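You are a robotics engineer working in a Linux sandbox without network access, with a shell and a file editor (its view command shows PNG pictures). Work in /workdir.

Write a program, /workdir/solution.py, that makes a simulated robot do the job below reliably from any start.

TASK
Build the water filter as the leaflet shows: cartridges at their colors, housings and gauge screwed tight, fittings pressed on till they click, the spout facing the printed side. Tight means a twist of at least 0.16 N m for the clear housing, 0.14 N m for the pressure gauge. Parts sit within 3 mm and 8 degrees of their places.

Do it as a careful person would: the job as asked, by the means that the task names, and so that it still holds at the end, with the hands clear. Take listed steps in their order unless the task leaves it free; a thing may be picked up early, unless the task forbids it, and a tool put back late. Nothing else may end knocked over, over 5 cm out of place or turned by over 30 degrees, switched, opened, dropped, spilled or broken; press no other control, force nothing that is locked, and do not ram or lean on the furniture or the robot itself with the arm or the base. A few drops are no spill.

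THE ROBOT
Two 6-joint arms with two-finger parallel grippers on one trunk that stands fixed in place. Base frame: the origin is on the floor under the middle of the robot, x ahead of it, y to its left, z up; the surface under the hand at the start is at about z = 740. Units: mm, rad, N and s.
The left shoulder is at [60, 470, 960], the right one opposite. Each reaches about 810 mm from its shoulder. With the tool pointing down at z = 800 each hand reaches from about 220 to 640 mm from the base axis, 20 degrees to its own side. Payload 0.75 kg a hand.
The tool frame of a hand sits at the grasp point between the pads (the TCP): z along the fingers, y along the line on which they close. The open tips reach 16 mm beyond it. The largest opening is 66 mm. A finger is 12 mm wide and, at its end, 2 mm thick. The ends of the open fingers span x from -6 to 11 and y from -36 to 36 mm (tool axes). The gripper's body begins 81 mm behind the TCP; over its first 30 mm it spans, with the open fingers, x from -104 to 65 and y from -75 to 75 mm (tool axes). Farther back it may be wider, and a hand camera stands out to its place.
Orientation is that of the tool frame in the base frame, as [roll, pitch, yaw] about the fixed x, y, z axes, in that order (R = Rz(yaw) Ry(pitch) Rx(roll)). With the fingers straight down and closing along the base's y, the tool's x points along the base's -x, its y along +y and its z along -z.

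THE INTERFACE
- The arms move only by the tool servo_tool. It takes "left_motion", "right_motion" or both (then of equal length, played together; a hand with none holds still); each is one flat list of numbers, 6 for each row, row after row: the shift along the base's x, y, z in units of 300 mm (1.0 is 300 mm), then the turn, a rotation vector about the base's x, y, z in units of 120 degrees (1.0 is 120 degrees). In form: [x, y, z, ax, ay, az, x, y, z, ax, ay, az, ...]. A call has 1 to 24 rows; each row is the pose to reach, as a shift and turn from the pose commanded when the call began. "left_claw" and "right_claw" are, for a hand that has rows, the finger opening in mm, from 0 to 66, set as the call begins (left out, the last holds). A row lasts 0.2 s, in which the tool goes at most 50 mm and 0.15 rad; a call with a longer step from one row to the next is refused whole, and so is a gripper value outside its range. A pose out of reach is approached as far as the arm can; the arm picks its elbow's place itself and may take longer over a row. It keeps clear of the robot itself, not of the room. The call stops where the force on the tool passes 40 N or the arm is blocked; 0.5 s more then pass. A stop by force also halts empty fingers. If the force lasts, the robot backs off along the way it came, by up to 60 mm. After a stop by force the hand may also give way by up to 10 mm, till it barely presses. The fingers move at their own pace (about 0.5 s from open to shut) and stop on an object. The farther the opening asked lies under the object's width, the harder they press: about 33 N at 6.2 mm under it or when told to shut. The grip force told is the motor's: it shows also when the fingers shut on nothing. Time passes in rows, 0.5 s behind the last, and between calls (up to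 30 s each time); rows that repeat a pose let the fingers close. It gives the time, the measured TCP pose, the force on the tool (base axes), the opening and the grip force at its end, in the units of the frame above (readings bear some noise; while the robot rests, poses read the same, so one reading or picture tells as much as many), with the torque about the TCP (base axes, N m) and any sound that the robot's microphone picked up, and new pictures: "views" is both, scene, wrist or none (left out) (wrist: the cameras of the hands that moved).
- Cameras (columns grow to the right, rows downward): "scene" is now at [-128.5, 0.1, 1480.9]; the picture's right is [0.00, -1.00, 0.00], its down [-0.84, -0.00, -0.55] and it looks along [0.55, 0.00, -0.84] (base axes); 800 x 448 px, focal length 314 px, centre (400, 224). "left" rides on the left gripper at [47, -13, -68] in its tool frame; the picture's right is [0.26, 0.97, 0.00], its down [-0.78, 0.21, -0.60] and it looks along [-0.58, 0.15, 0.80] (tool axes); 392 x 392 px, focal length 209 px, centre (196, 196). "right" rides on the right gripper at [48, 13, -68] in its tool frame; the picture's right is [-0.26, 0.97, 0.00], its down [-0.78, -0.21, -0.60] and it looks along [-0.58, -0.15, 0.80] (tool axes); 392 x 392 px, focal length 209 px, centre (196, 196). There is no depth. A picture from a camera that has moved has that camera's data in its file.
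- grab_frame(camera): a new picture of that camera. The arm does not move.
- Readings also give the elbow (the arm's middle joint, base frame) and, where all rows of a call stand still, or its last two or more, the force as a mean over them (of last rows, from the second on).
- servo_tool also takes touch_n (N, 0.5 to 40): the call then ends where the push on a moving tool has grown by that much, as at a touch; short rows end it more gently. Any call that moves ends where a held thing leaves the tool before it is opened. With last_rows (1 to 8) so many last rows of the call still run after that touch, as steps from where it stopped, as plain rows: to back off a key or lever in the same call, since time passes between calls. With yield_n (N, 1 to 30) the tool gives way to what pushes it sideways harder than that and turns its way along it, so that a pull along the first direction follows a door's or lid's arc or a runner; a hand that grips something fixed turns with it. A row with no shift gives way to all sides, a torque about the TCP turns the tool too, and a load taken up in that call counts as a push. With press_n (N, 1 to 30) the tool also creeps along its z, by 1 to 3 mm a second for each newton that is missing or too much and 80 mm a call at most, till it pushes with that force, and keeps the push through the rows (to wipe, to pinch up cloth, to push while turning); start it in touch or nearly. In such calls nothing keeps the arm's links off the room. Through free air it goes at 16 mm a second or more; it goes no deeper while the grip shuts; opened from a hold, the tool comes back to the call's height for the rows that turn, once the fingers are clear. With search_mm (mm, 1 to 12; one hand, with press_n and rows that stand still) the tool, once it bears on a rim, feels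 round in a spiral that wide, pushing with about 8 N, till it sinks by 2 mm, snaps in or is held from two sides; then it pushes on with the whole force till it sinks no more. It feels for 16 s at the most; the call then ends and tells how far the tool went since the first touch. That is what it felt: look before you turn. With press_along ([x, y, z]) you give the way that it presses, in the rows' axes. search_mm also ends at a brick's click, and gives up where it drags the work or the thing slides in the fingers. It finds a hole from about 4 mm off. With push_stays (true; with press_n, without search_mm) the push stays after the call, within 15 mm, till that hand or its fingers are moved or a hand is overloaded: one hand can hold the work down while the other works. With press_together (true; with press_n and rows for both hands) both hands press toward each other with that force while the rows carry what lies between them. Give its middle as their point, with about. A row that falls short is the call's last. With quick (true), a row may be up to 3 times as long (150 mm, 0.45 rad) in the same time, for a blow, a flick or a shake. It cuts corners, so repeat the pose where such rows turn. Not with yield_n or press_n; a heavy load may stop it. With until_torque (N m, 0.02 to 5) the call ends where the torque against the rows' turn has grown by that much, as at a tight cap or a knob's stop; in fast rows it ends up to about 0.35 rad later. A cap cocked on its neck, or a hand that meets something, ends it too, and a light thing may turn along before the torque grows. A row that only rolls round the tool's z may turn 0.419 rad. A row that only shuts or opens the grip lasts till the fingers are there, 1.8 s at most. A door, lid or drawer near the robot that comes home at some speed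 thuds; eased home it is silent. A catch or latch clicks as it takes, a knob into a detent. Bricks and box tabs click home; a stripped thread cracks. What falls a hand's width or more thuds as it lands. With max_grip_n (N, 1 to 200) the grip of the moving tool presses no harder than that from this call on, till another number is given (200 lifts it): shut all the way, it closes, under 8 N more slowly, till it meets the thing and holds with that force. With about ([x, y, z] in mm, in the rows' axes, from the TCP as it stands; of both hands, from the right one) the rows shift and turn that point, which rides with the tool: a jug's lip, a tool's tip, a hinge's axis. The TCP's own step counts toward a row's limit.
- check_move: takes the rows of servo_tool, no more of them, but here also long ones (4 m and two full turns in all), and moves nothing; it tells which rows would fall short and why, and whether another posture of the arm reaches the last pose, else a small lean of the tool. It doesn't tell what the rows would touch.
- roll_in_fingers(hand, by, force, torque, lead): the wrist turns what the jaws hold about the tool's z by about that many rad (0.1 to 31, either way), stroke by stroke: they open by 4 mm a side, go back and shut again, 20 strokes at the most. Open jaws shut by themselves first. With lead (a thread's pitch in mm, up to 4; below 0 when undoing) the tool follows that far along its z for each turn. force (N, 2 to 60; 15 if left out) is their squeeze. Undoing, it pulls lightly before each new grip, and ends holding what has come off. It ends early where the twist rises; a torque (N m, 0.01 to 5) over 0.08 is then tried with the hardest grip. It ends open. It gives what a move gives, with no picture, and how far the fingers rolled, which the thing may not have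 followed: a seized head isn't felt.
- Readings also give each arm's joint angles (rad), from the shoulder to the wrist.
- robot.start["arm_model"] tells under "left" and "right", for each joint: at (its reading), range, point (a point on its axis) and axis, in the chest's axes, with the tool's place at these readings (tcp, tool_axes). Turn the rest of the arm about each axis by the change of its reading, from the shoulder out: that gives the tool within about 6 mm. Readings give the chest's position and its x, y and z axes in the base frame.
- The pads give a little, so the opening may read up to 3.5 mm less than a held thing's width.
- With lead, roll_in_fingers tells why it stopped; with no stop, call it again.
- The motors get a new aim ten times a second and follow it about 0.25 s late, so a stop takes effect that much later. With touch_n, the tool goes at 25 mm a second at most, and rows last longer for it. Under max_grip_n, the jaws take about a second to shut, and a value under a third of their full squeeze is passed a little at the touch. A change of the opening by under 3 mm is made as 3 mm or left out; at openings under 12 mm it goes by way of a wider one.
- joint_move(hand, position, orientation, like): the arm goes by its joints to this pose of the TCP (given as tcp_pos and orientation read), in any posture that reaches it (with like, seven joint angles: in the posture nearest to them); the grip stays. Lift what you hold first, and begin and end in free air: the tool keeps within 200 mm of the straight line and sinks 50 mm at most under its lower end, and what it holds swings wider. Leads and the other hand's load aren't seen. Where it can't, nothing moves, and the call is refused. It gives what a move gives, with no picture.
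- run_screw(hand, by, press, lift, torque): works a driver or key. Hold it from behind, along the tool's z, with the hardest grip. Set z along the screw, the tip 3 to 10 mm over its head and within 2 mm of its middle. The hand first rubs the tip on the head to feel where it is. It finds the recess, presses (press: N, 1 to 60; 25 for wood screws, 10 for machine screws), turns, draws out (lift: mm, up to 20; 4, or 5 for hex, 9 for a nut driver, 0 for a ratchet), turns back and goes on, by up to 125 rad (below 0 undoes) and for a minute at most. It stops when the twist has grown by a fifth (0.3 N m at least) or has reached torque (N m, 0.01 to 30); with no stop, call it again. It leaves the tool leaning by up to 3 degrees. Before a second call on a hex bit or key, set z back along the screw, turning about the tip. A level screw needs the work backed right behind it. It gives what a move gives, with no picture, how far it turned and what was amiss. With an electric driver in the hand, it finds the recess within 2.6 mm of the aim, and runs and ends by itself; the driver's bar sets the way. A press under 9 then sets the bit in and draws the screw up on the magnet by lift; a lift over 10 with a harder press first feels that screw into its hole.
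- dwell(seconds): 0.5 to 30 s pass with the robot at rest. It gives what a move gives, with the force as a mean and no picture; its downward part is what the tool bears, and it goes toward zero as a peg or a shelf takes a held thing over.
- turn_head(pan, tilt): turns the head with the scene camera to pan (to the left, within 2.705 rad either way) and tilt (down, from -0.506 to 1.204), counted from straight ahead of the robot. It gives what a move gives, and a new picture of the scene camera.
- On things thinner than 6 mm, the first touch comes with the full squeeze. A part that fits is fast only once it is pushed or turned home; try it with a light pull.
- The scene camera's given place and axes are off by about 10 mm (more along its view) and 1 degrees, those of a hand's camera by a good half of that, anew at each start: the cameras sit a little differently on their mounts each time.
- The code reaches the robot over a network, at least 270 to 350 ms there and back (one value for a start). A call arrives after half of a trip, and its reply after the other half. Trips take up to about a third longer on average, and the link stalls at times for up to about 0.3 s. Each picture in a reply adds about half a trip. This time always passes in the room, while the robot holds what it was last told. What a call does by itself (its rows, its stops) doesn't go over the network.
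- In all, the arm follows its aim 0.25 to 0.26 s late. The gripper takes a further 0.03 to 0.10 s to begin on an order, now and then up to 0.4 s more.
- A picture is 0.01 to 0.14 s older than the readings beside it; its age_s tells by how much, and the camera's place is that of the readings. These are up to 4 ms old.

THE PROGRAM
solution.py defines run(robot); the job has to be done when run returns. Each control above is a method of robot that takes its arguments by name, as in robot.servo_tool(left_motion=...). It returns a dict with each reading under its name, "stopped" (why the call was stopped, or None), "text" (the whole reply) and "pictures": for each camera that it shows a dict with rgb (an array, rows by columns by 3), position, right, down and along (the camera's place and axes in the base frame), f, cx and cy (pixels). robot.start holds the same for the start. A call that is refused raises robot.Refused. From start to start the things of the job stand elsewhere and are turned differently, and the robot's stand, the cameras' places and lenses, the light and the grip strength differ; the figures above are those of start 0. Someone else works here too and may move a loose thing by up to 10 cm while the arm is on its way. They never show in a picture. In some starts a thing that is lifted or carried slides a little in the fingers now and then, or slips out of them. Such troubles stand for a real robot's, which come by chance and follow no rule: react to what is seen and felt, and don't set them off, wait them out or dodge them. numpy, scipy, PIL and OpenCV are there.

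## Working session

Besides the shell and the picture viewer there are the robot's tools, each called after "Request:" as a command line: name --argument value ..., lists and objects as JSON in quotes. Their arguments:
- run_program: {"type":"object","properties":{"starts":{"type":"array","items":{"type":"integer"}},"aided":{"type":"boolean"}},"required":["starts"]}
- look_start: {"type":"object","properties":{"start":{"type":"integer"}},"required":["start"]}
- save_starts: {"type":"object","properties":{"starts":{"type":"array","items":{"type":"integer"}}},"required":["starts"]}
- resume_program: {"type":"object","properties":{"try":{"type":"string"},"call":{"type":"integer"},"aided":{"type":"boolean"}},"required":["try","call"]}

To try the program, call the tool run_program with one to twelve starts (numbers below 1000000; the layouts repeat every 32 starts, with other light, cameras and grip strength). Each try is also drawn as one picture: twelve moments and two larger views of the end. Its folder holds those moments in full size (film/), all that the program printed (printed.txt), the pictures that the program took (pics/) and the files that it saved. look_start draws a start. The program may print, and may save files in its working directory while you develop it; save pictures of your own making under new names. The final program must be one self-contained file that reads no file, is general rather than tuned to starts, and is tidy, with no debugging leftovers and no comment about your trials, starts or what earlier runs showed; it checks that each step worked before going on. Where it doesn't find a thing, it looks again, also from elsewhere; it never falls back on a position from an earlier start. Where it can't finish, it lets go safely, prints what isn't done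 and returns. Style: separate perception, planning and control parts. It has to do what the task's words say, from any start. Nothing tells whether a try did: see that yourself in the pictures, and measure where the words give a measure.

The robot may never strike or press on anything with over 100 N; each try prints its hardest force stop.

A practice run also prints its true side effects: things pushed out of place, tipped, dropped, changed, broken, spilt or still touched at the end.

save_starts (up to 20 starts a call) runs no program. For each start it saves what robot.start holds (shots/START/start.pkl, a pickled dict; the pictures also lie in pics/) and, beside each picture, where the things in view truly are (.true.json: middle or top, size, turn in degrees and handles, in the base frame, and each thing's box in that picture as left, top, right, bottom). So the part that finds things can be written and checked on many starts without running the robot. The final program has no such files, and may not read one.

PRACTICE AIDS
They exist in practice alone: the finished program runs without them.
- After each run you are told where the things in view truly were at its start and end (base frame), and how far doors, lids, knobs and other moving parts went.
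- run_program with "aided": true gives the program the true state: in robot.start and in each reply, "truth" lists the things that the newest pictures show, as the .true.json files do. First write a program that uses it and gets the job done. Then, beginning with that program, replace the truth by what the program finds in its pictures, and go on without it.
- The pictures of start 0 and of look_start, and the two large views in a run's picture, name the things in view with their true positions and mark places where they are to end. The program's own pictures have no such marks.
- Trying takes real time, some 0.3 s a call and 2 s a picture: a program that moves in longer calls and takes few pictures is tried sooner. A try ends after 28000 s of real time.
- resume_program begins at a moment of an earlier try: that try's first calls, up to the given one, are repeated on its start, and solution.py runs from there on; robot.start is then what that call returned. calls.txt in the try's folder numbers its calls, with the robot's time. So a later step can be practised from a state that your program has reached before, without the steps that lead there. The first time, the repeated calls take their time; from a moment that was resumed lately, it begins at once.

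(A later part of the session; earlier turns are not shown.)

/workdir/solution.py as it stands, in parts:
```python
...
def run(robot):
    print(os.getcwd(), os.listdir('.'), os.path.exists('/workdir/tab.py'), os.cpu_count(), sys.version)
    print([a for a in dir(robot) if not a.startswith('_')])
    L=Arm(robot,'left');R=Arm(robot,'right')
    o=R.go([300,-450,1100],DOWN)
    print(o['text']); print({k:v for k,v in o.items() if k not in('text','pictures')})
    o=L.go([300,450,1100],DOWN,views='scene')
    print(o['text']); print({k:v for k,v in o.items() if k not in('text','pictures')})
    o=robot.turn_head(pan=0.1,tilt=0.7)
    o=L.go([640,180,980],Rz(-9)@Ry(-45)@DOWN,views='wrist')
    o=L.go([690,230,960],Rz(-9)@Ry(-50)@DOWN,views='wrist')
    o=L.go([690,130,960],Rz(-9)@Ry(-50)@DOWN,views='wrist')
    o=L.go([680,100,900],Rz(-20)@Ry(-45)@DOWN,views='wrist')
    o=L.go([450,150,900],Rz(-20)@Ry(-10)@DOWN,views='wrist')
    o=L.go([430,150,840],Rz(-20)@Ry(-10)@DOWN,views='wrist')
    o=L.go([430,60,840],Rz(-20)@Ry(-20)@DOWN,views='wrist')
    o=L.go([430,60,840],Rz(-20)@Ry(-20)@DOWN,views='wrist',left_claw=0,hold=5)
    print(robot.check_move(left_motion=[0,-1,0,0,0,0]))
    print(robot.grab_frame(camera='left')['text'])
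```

View /workdir/v/a.png

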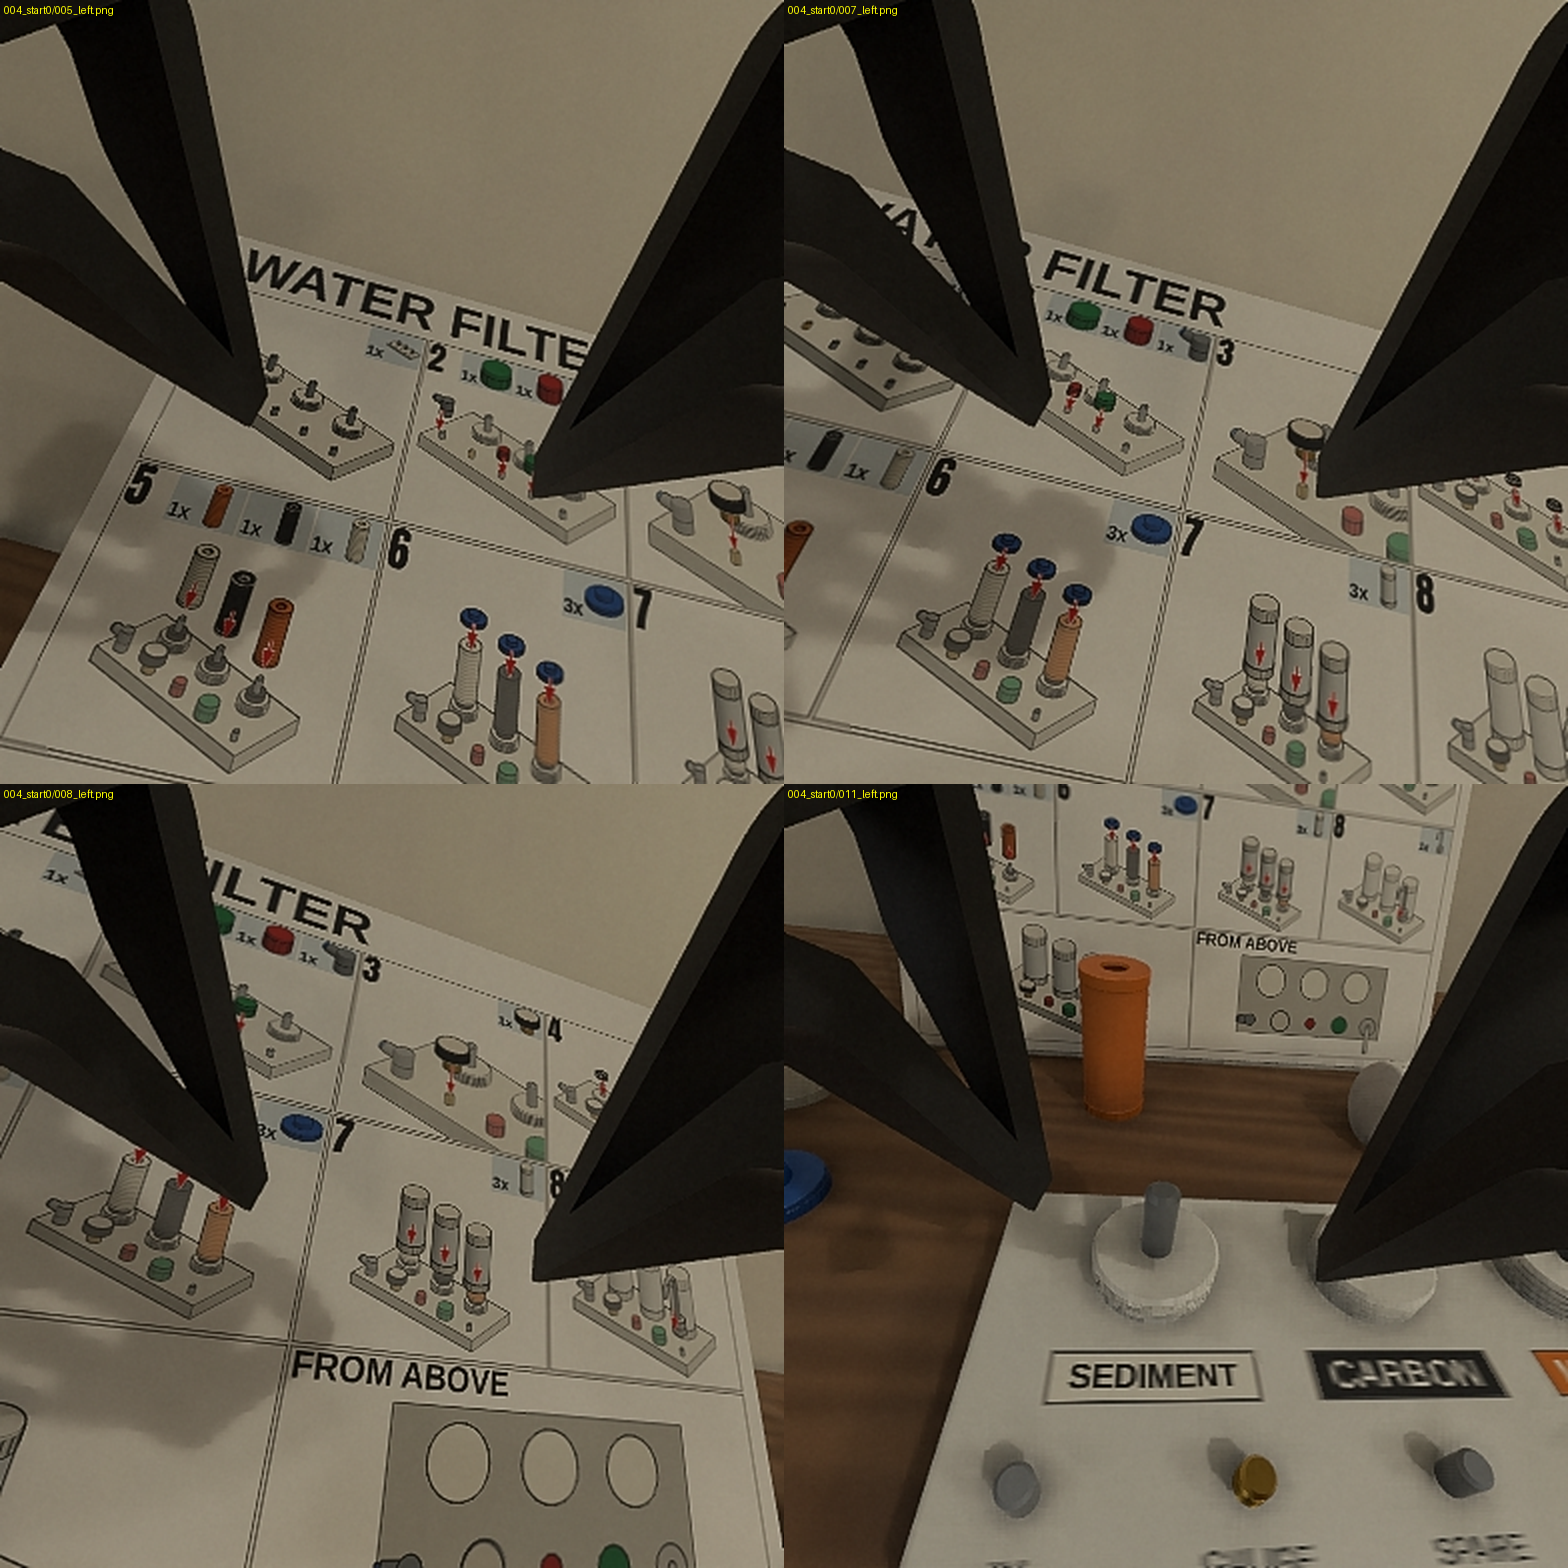

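View /workdir/v/b.png

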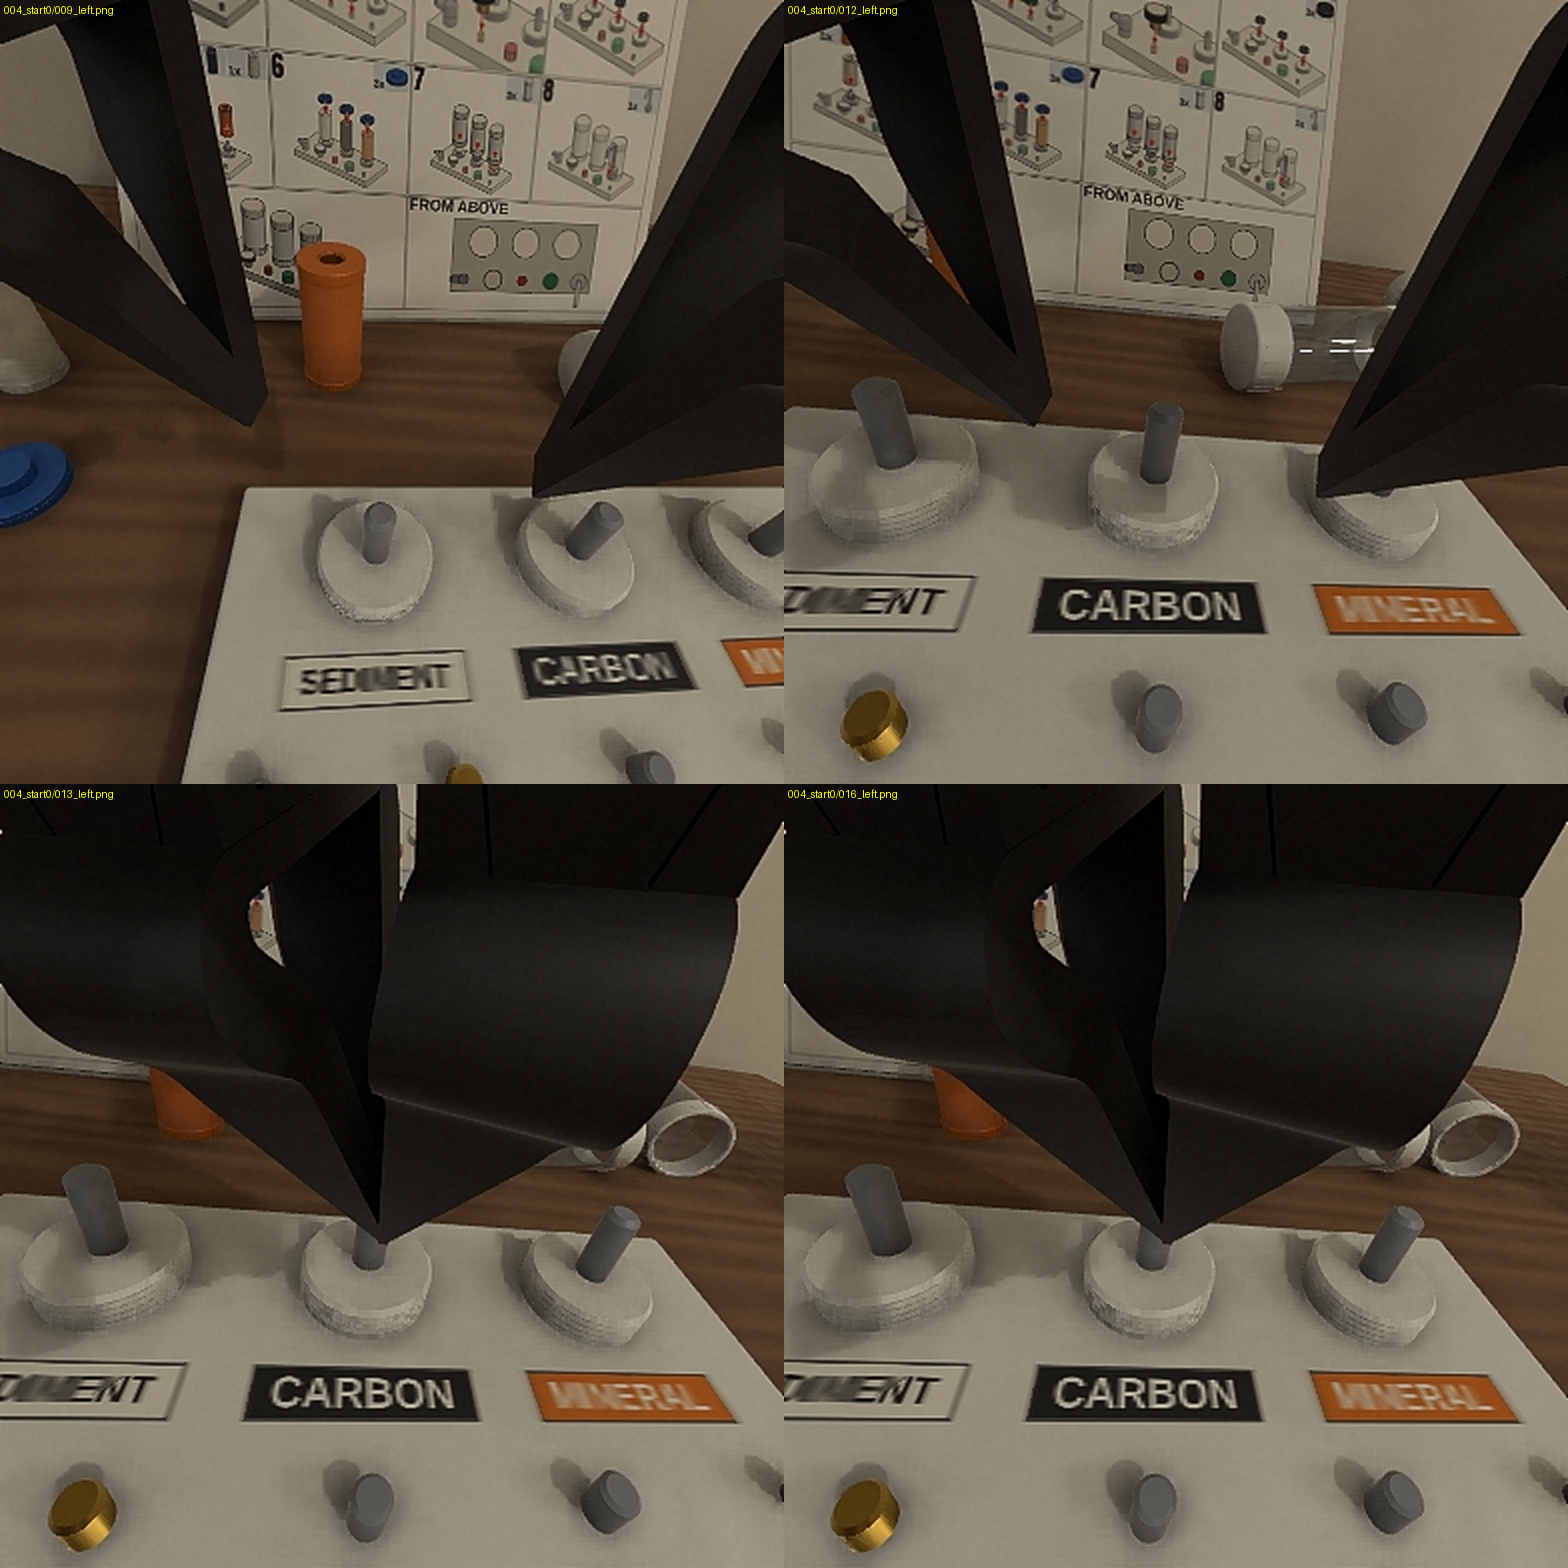

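```bash
cd /workdir; cat > lib0.py <<'E'
import numpy as np, cv2, json, pickle
def load(s): return pickle.load(open(f'/workdir/shots/{s}/start.pkl','rb'))
def truth(s):
    d={}
    for c in ['scene','left','right']:
        for t in json.load(open(f'/workdir/shots/{s}/pics/000_{c}.true.json'))['things']:
            d[(t['name'],tuple(t['centre']))]=t
    return list(d.values())
def proj(p,P):
    d=np.asarray(P,float)-np.asarray(p['position'])
    z=d@np.asarray(p['along'])
    return np.stack([p['cx']+p['f']*(d@np.asarray(p['right']))/z,p['cy']+p['f']*(d@np.asarray(p['down']))/z],-1)
def loadpic(f):
    f=f.replace('.png','')
    p=json.load(open(f+'.json')); p['rgb']=cv2.imread(f+'.png')[:,:,::-1].copy(); return p
E
python3 - <<'E'
from lib0 import *
tiles=[]
for s in range(32):
    st=load(s); t=[t for t in truth(s) if t['name']=='filter base'][0]
    p=st['pictures']['scene']
    a=np.radians(t['yaw']); ex=np.array([np.cos(a),np.sin(a),0]); ey=np.array([-np.sin(a),np.cos(a),0])
    u,v=np.meshgrid(np.arange(-180,180,1.),np.arange(95,-95,-1.))
    P=np.array([*t['centre'][:2],762])+u[...,None]*ex+v[...,None]*ey
    uv=proj(p,P).astype(np.float32)
    im=cv2.remap(p['rgb'],uv[...,0],uv[...,1],cv2.INTER_CUBIC)
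    cv2.putText(im,str(s),(2,14),0,0.5,(255,255,0),1)
    tiles.append(im)
M=np.vstack([np.hstack(tiles[i*4:i*4+4]) for i in range(8)])
cv2.imwrite('v/a.png',M[:,:,::-1])
tiles=[]
for s in [2,3,5,6,8,9,10,13,14,23,27,31]:
    im=load(s)['pictures']['scene']['rgb'][0:320,130:670].copy()
    cv2.putText(im,str(s),(2,14),0,0.5,(255,255,0),1); tiles.append(im)
M=np.vstack([np.hstack(tiles[i*3:i*3+3]) for i in range(4)])
cv2.imwrite('v/b.png',M[:,:,::-1])
for s in range(32):
    st=load(s); print(s,st['left_tcp_pos'],st['right_tcp_pos'],st['head pan, tilt'],st['chest position'],[round(p['f'],1) for p in st['pictures'].values()], st['arm_model']['left']['point'][1], st['pictures']['scene']['position'])
E
```

```text
0 [317.1, 158.7, 1034.8] [277.4, -83.7, 1062.7] [0.002, 0.99] [-0.1, 0.0, 960.0] [314.1, 208.6, 208.6] [60.0, 470.0, 0.0] [-1.2850e+02  1.0000e-01  1.4809e+03]
1 [337.2, 108.1, 1042.2] [385.1, -162.1, 962.0] [0.215, 1.018] [0.0, -0.0, 960.0] [299.2, 208.6, 208.6] [60.0, 470.0, 0.0] [-132.3   16.3 1478.6]
2 [331.2, 125.2, 991.5] [370.0, -196.0, 1038.3] [0.082, 0.787] [-0.1, -0.2, 959.9] [365.4, 208.6, 208.6] [60.0, 470.0, 0.0] [-115.5    7.6 1498.1]
3 [336.0, 111.9, 1027.8] [308.9, -173.0, 1081.6] [-0.171, 1.007] [0.1, -0.0, 960.2] [365.2, 208.6, 208.6] [60.0, 470.0, 0.0] [-130.8  -13.1 1479.5]
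4 [350.0, 229.5, 1047.7] [329.4, -130.6, 999.1] [0.253, 0.848] [0.1, -0.2, 960.0] [337.5, 208.6, 208.6] [60.0, 470.0, 0.0] [-121.6   22.2 1492.7]
5 [396.0, 237.1, 984.4] [340.1, -94.9, 1008.0] [0.23, 0.787] [-0.1, 0.0, 960.1] [329.8, 208.6, 208.6] [60.0, 470.0, 0.0] [-117.5   20.9 1498.2]
6 [348.7, 60.4, 960.5] [306.6, -177.9, 1090.2] [-0.072, 0.976] [0.0, -0.1, 959.9] [347.1, 208.6, 208.6] [60.0, 470.0, 0.0] [-127.5   -5.7 1482. ]
7 [347.6, 64.7, 960.0] [312.9, -165.6, 1070.9] [0.105, 0.798] [0.0, -0.1, 959.9] [283.1, 208.6, 208.6] [60.0, 470.0, 0.0] [-116.2    9.5 1497.3]
8 [341.0, 243.3, 1074.6] [337.4, -107.6, 1039.3] [0.15, 0.977] [-0.1, 0.1, 960.2] [347.5, 208.6, 208.6] [60.0, 470.0, 0.0] [-128.4   11.8 1481.8]
9 [325.4, 720.7, 1074.1] [378.3, -178.7, 1007.2] [-0.119, 0.826] [-0.1, -0.2, 959.9] [287.8, 208.6, 208.6] [60.0, 470.0, 0.0] [-118.   -10.6 1494.7]
10 [334.1, 118.1, 1002.4] [303.2, -183.7, 1072.9] [0.227, 0.923] [0.1, 0.0, 960.0] [279.9, 208.6, 208.6] [60.0, 470.0, 0.0] [-125.8   18.8 1486.3]
11 [317.9, 157.4, 1070.9] [336.3, -109.9, 1010.3] [-0.246, 1.051] [-0.1, -0.0, 960.0] [294.0, 208.6, 208.6] [60.0, 470.0, 0.0] [-135.4  -18.  1476.1]
12 [339.1, 100.9, 984.3] [320.6, -150.9, 1063.2] [0.106, 0.974] [-0.0, -0.0, 960.1] [341.8, 208.6, 208.6] [60.0, 470.0, 0.0] [-127.7    8.4 1482.1]
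13 [283.1, 64.7, 1074.5] [352.5, -225.6, 1036.0] [-0.054, 1.0] [-0.0, 0.0, 960.0] [358.4, 208.6, 208.6] [60.0, 470.0, 0.0] [-129.3   -4.2 1480.1]
14 [344.3, 81.2, 1001.0] [355.0, -221.0, 984.7] [-0.265, 1.018] [-0.2, 0.2, 960.1] [340.6, 208.6, 208.6] [60.0, 470.0, 0.0] [-133.2  -20.1 1478.7]
15 [340.7, 96.5, 984.8] [312.3, -166.6, 1048.7] [-0.051, 1.079] [0.0, -0.1, 960.0] [354.0, 208.6, 208.6] [60.0, 470.0, 0.0] [-135.4   -3.6 1474.2]
16 [313.2, 165.3, 1082.7] [278.3, -81.0, 1060.3] [0.091, 1.045] [-0.1, 0.0, 960.0] [313.9, 208.6, 208.6] [60.0, 470.0, 0.0] [-132.9    6.8 1476.6]
17 [314.1, 164.7, 1090.1] [340.6, -96.3, 1030.1] [0.325, 0.916] [0.0, 0.1, 959.9] [278.4, 208.6, 208.6] [60.0, 470.0, 0.0] [-127.5   26.8 1486.9]
18 [342.7, 92.2, 1003.8] [327.5, -134.9, 1005.2] [-0.126, 0.932] [0.0, -0.0, 960.1] [330.2, 208.6, 208.6] [60.0, 470.0, 0.0] [-124.8  -10.3 1485.6]
19 [363.6, 310.4, 1052.7] [350.4, -47.6, 993.1] [0.164, 0.895] [-0.1, 0.1, 960.0] [354.9, 208.6, 208.6] [60.0, 470.0, 0.0] [-123.    14.  1488.5]
20 [373.4, 188.4, 1004.3] [370.8, -193.5, 1028.5] [0.096, 1.014] [-0.1, -0.0, 960.0] [365.1, 208.6, 208.6] [60.0, 470.0, 0.0] [-130.6    7.4 1478.9]
21 [323.6, 144.9, 1027.0] [281.5, -69.3, 1072.7] [0.054, 0.803] [-0.1, -0.1, 960.1] [363.3, 208.6, 208.6] [60.0, 470.0, 0.0] [-116.1    5.  1496.8]
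22 [284.3, 61.8, 1087.2] [381.1, -267.3, 1019.5] [-0.075, 0.944] [-0.1, 0.2, 959.8] [317.8, 208.6, 208.6] [60.0, 470.0, 0.0] [-125.3   -6.1 1484.5]
23 [324.1, 143.0, 1063.8] [393.8, -138.1, 960.9] [-0.058, 0.92] [-0.0, 0.0, 959.9] [360.0, 208.6, 208.6] [60.0, 470.0, 0.0] [-123.6   -4.7 1486.5]
24 [347.5, 65.9, 990.7] [402.9, -280.5, 1003.7] [0.056, 0.845] [-0.1, 0.2, 960.0] [267.0, 208.6, 208.6] [60.0, 470.0, 0.0] [-118.7    5.  1493. ]
25 [346.2, 235.3, 1029.7] [337.2, -107.5, 1012.9] [0.22, 0.82] [0.1, -0.0, 960.1] [310.1, 208.6, 208.6] [60.0, 470.0, 0.0] [-119.2   19.7 1495.2]
26 [396.1, 134.9, 961.2] [448.0, -317.7, 1022.4] [-0.232, 0.925] [-0.0, -0.1, 959.9] [272.2, 208.6, 208.6] [60.0, 470.0, 0.0] [-126.   -19.2 1486.1]
27 [322.1, 147.9, 1046.3] [325.0, -140.9, 1028.6] [-0.171, 0.75] [0.1, -0.0, 959.9] [330.2, 208.6, 208.6] [60.0, 470.0, 0.0] [-114.5  -15.9 1501.6]
28 [318.3, 155.8, 1051.1] [390.8, -221.0, 1004.9] [-0.028, 1.021] [0.0, 0.0, 960.0] [304.1, 208.6, 208.6] [60.0, 470.0, 0.0] [-130.8   -2.  1478.4]
29 [329.7, 129.5, 1048.7] [264.6, -119.7, 1091.0] [-0.143, 0.951] [0.0, 0.0, 960.1] [352.4, 208.6, 208.6] [60.0, 470.0, 0.0] [-122.9  -12.2 1478.9]
30 [283.5, 60.9, 1071.1] [309.5, -172.4, 1059.9] [-0.274, 0.759] [-0.0, 0.1, 960.0] [325.5, 208.6, 208.6] [60.0, 470.0, 0.0] [-117.1  -25.2 1500.8]
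31 [348.0, 232.9, 1088.6] [342.4, -90.3, 1035.4] [0.086, 0.778] [-0.1, 0.1, 960.0] [337.6, 208.6, 208.6] [60.0, 470.0, 0.0] [-115.     7.9 1499. ]
```

View /workdir/v/a.png

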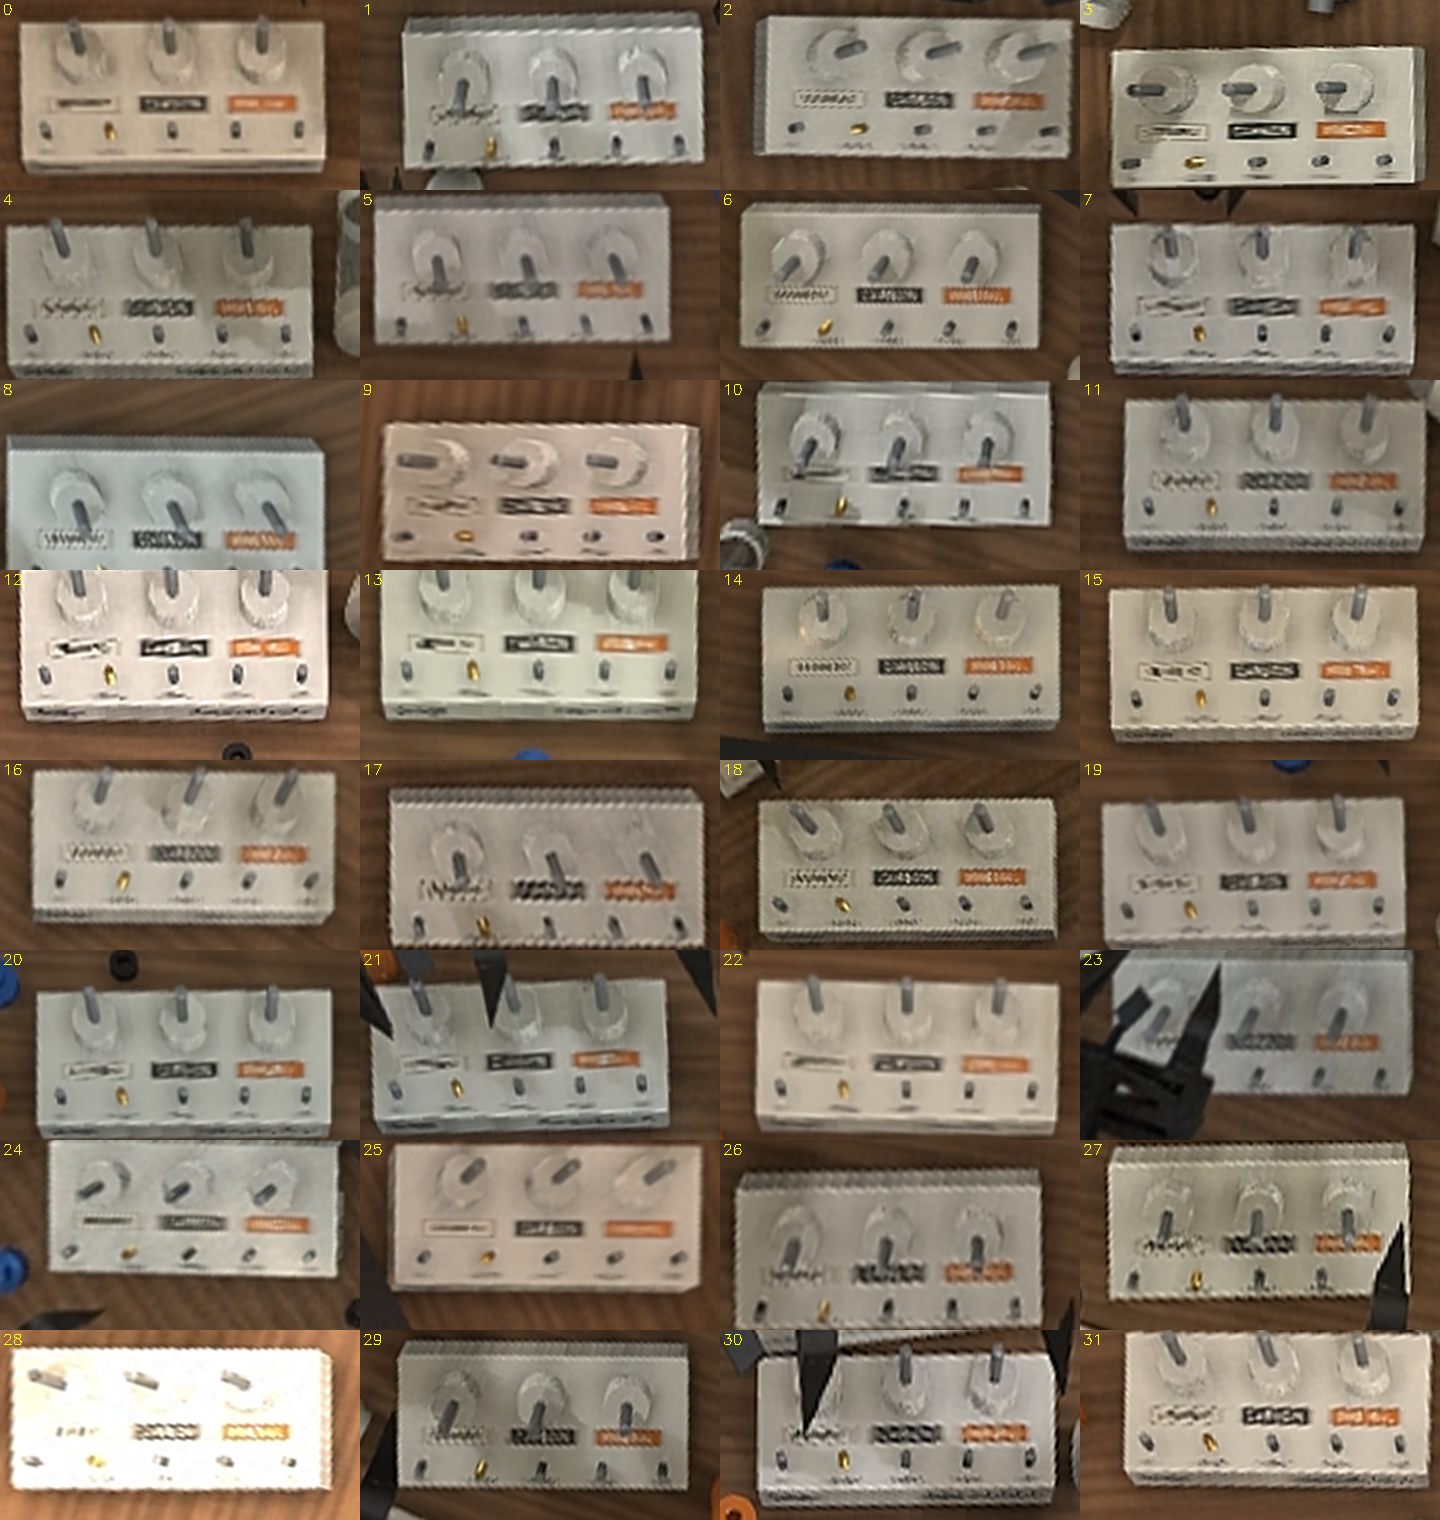

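View /workdir/v/b.png

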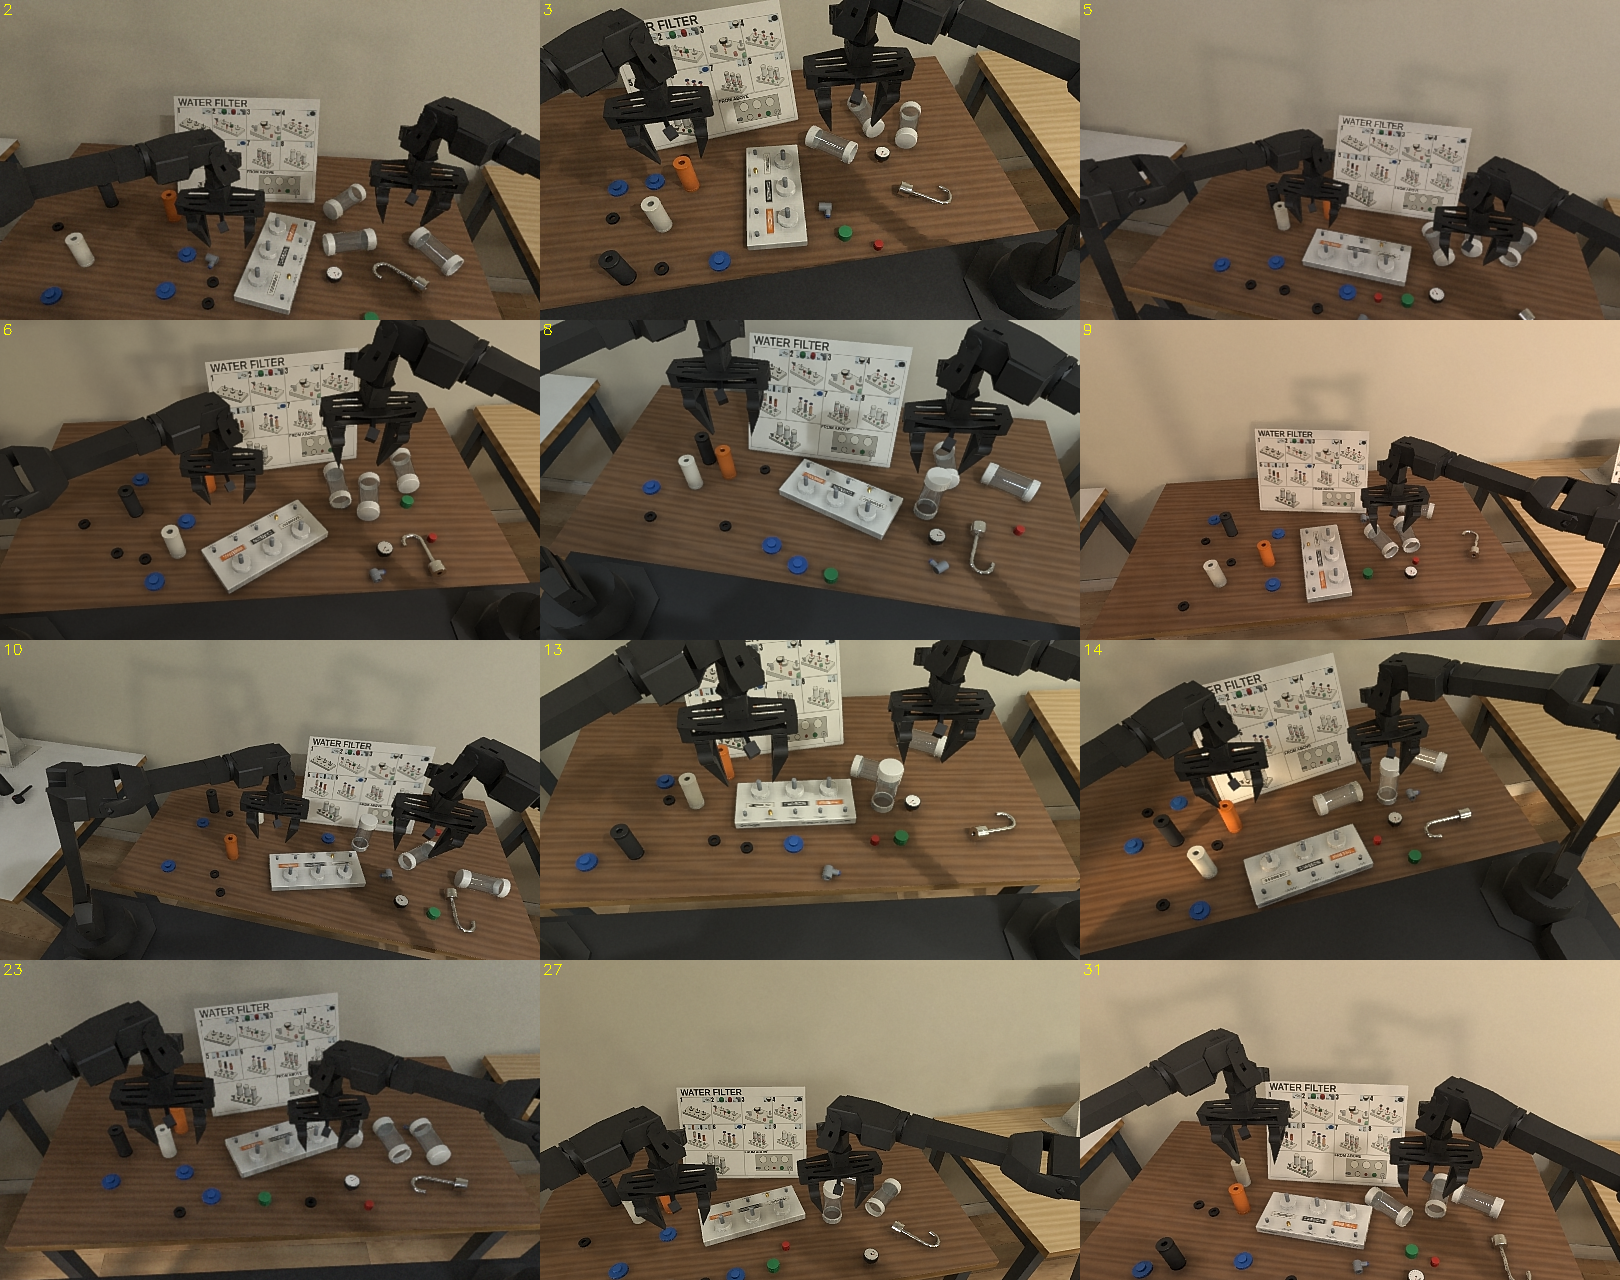

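```bash
cd /workdir; cat > dev.py <<'E'
import numpy as np, pickle, time
from scipy.spatial.transform import Rotation as Rot
np.set_printoptions(precision=2,suppress=True,linewidth=160)
D=np.radians
def Rx(a): c,s=np.cos(a),np.sin(a); return np.array([[1,0,0],[0,c,-s],[0,s,c]])
def Ry(a): c,s=np.cos(a),np.sin(a); return np.array([[c,0,s],[0,1,0],[-s,0,c]])
def Rz(a): c,s=np.cos(a),np.sin(a); return np.array([[c,-s,0],[s,c,0],[0,0,1]])
def pose(R=np.eye(3),p=(0,0,0)):
    T=np.eye(4);T[:3,:3]=R;T[:3,3]=p;return T
def inv(T): return pose(T[:3,:3].T,-T[:3,:3].T@T[:3,3])
def rv(R): return Rot.from_matrix(R).as_rotvec()
def Rv(w): return Rot.from_rotvec(w).as_matrix()
SH={'left':np.array([60,470,960.]),'right':np.array([60,-470,960.])}
SG={'left':np.array([-1,1,1,-1,1,-1.]),'right':np.ones(6)}
LO=np.array([-3.054,-1.815,0.035,-3.054,-1.832,-3.054]);HI=np.array([3.054,1.2217,3.106,3.054,2.199,3.054])
L3=200.
def joints(o,h): q=np.array(o[h+'_joint angles']); return np.delete(q,2)*SG[h]
def frames(h,a):
    R1=Rz(a[0]);R2=R1@Ry(a[1]);e=SH[h]+R2@[60,0,300];R3=R2@Ry(a[2]);w=e+R3[:,2]*300
    R4=R3@Rz(a[3]);R5=R4@Ry(a[4]);R6=R5@Rz(a[5])
    axes=np.array([R1[:,2],R2[:,1],R3[:,1],R3[:,2],R4[:,1],R5[:,2]]);pts=np.array([SH[h],SH[h],e,w,w,w])
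    return pose(R6,w+R6[:,2]*L3),axes,pts
def fk(h,a): return frames(h,a)[0]
def ik(h,T,flip=False):
    w=T[:3,3]-T[:3,2]*L3-SH[h]; a1=np.arctan2(w[1],w[0]); r=np.hypot(w[0],w[1]); d=np.hypot(r,w[2]); l1=np.hypot(60,300)
    c=(d*d-l1*l1-9e4)/(2*l1*300)
    if abs(c)>1: return None
    b=np.arccos(c); o=np.arctan2(60,300)
    a2=np.arctan2(r,w[2])-np.arctan2(300*np.sin(b),l1+300*np.cos(b))-o; a3=b+o
    M=(Rz(a1)@Ry(a2+a3)).T@T[:3,:3]; s=-1 if flip else 1
    a5=s*np.arccos(np.clip(M[2,2],-1,1)); a4=np.arctan2(s*M[1,2],s*M[0,2]); a6=np.arctan2(s*M[2,1],-s*M[2,0])
    return np.array([a1,a2,a3,a4,a5,a6])
def okq(a,m=0.05): return a is not None and np.all(a>LO+m) and np.all(a<HI-m)
def tool(o,h): return pose(Rot.from_euler('xyz',o[h+'_orientation']).as_matrix(),o[h+'_tcp_pos'])
def campose(p): return pose(np.array([p['right'],p['down'],p['along']]).T,p['position'])
def aim(p,az,tilt=0):
    "tool pose: camera looks toward azimuth az (deg), fingers lean that way by tilt"
    return pose(Rz(D(az))@Ry(np.pi-D(tilt)),p)
def azim(h,p): return np.degrees(np.arctan2(p[1]-SH[h][1],p[0]-SH[h][0]))
LOG=[]
def save(): pickle.dump(LOG,open('log.pkl','wb'))
class Arm:
    def __init__(s,robot,h): s.r=robot;s.h=h;s.T=tool(robot.start,h);s.o=robot.start
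    def call(s,poses,tag='',**kw):
        rows=[]
        for T in poses: rows+=list((T[:3,3]-s.T[:3,3])/300)+list(rv(T[:3,:3]@s.T[:3,:3].T)/D(120))
        if 'claw' in kw: kw[s.h+'_claw']=kw.pop('claw')
        o=s.r.servo_tool(**{s.h+'_motion':[float(x) for x in rows]},**kw)
        s.T=poses[-1].copy(); s.o=o; LOG.append(dict(h=s.h,cmd=s.T.copy(),o=o,tag=tag,kw=kw))
        return o
    def go(s,T,hold=2,step=40,rstep=0.13,**kw):
        d=T[:3,3]-s.T[:3,3]; w=rv(T[:3,:3]@s.T[:3,:3].T)
        n=int(max(1,np.ceil(np.linalg.norm(d)/step),np.ceil(np.linalg.norm(w)/rstep)))
        P=[pose(Rv(w*i/n)@s.T[:3,:3],s.T[:3,3]+d*i/n) for i in list(range(1,n+1))+[n]*hold]
        while len(P)>24: s.call(P[:20]);P=P[20:]
        return s.call(P,**kw)
    def goq(s,T,hold=2,**kw):
        a0=ik(s.h,s.T);a1=ik(s.h,T);n=1
        while True:
            P=[fk(s.h,a0+(a1-a0)*i/n) for i in range(n+1)]
            if all(np.linalg.norm(A[:3,3]-B[:3,3])<45 and np.linalg.norm(rv(A[:3,:3]@B[:3,:3].T))<0.14 for A,B in zip(P,P[1:])): break
            n+=1
        P=P[1:]+[T]*hold
        while len(P)>24: s.call(P[:16]);P=P[16:]
        return s.call(P,**kw)
    def show(s,t=''):
        M=tool(s.o,s.h);o=s.o
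        print(t,s.h,'cmd',s.T[:3,3],'d',M[:3,3]-s.T[:3,3],'dR',np.degrees(rv(M[:3,:3]@s.T[:3,:3].T)),'F',o[s.h+'_ft_force'],'M',o[s.h+'_wrist_torque'],'w',o[s.h+'_gripper_width'],o[s.h+'_grasp_force'],o['stopped'],o['clock'])
E
python3 - <<'E'
from dev import *
from lib0 import *
for s in range(4):
    st=load(s)
    for h in ['left','right']:
        a=joints(st,h);T=fk(h,a);M=tool(st,h)
        a2=np.delete(st['arm_model'][h]['at'],2)*SG[h]
        print(h,T[:3,3]-M[:3,3],fk(h,a2)[:3,3]-st['arm_model'][h]['tcp']-[0,0,960],np.degrees(rv(T[:3,:3]@M[:3,:3].T)),(ik(h,T)-a).max())
        C=inv(M)@campose(st['pictures'][h]); print(np.round(C[:3].T,4).tolist())
E
cat > solution.py <<'E'
import sys; sys.path.insert(0,'/workdir')
from dev import *
def run(robot):
    t0=time.time()
    rng=np.random.default_rng(1)
    A={h:Arm(robot,h) for h in SH}
    base=[t for t in robot.start['truth'] if t['name']=='filter base'][0]; c=np.array(base['centre'],float)
    for h in A: A[h].goq(aim([330,SH[h][1],1100],0))
    for h in A:
        C=inv(tool(robot.start,h))@campose(robot.start['pictures'][h]); n=0
        while n<36:
            p=np.array([rng.uniform(200,600),rng.uniform(-300,380),rng.uniform(870,1000)])
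            az=np.degrees(np.arctan2(c[1]-p[1],c[0]-p[0]))+rng.uniform(-70,70); T=aim(p,az,rng.uniform(-25,40))
            T[:3,:3]=T[:3,:3]@Rx(rng.uniform(-.2,.2))
            a=ik(h,T)
            if not okq(a,0.1) or a[4]<0.3 or a[2]<0.45: continue
            x=inv(T@C)@[c[0],c[1],762,1]
            if x[2]<50 or abs(x[0]/x[2])>0.45 or not -0.7<x[1]/x[2]<-0.1 or x[2]>260: continue
            n+=1
            U=A[h].T.copy(); U[2,3]=max(U[2,3],T[2,3])
            A[h].goq(T,hold=3,views='wrist',tag='base'); A[h].show()
        A[h].goq(aim([330,SH[h][1],1100],0))
    save(); print(time.time()-t0)
E
```

```text
left [ 0.32 -0.09 -0.13] [ 0.2  -0.33 -0.27] [ 0.06  0.05 -0.03] 4.440892098500626e-16
[[0.2563, 0.9666, 0.0005], [-0.7753, 0.2059, -0.597], [-0.5772, 0.1527, 0.8023], [47.175, -12.5998, -66.6821]]
right [ 0.17  0.12 -0.17] [ 0.18  0.35 -0.4 ] [0.   0.01 0.08] 2.7755575615628914e-16
[[-0.2559, 0.9667, 0.0004], [-0.7754, -0.205, -0.5973], [-0.5774, -0.1532, 0.8021], [47.6701, 13.0685, -68.338]]
left [ 0.14  0.03 -0.78] [ 0.13 -0.29 -0.38] [0.09 0.08 0.03] 8.881784197001252e-16
[[0.2578, 0.9662, -0.0013], [-0.7749, 0.206, -0.5976], [-0.577, 0.1551, 0.8019], [47.7784, -12.6044, -66.4834]]
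right [ 0.5   0.25 -0.01] [ 0.29  0.27 -0.37] [ 0.11 -0.    0.06] 2.220446049250313e-16
[[-0.2541, 0.9672, -0.0022], [-0.7761, -0.2052, -0.5963], [-0.5772, -0.1497, 0.8028], [47.6214, 11.7621, -68.3655]]
left [-0.18 -0.19 -0.25] [ 0.22 -0.37 -0.42] [0.08 0.09 0.05] 2.220446049250313e-16
[[0.2573, 0.9663, 0.0007], [-0.7754, 0.2067, -0.5966], [-0.5768, 0.1531, 0.8025], [47.9505, -12.6011, -66.2819]]
right [ 0.44  0.49 -0.34] [ 0.24  0.32 -0.39] [ 0.06 -0.03  0.08] 3.0531133177191805e-16
[[-0.2548, 0.967, 0.0011], [-0.7753, -0.2036, -0.5979], [-0.578, -0.1532, 0.8016], [47.3223, 11.793, -68.4807]]
left [-0.09 -0.5  -0.04] [ 0.24 -0.36 -0.39] [ 0.02 -0.   -0.02] 3.885780586188048e-16
[[0.2563, 0.9666, -0.0014], [-0.7754, 0.2047, -0.5973], [-0.5771, 0.1542, 0.802], [47.6466, -12.8018, -66.7806]]
right [ 0.44  0.35 -0.68] [ 0.19  0.32 -0.36] [-0.07  0.05  0.02] 2.220446049250313e-16
[[-0.2564, 0.9665, -0.0], [-0.7752, -0.2056, -0.5973], [-0.5774, -0.1531, 0.802], [46.2928, 12.4519, -68.1218]]
```

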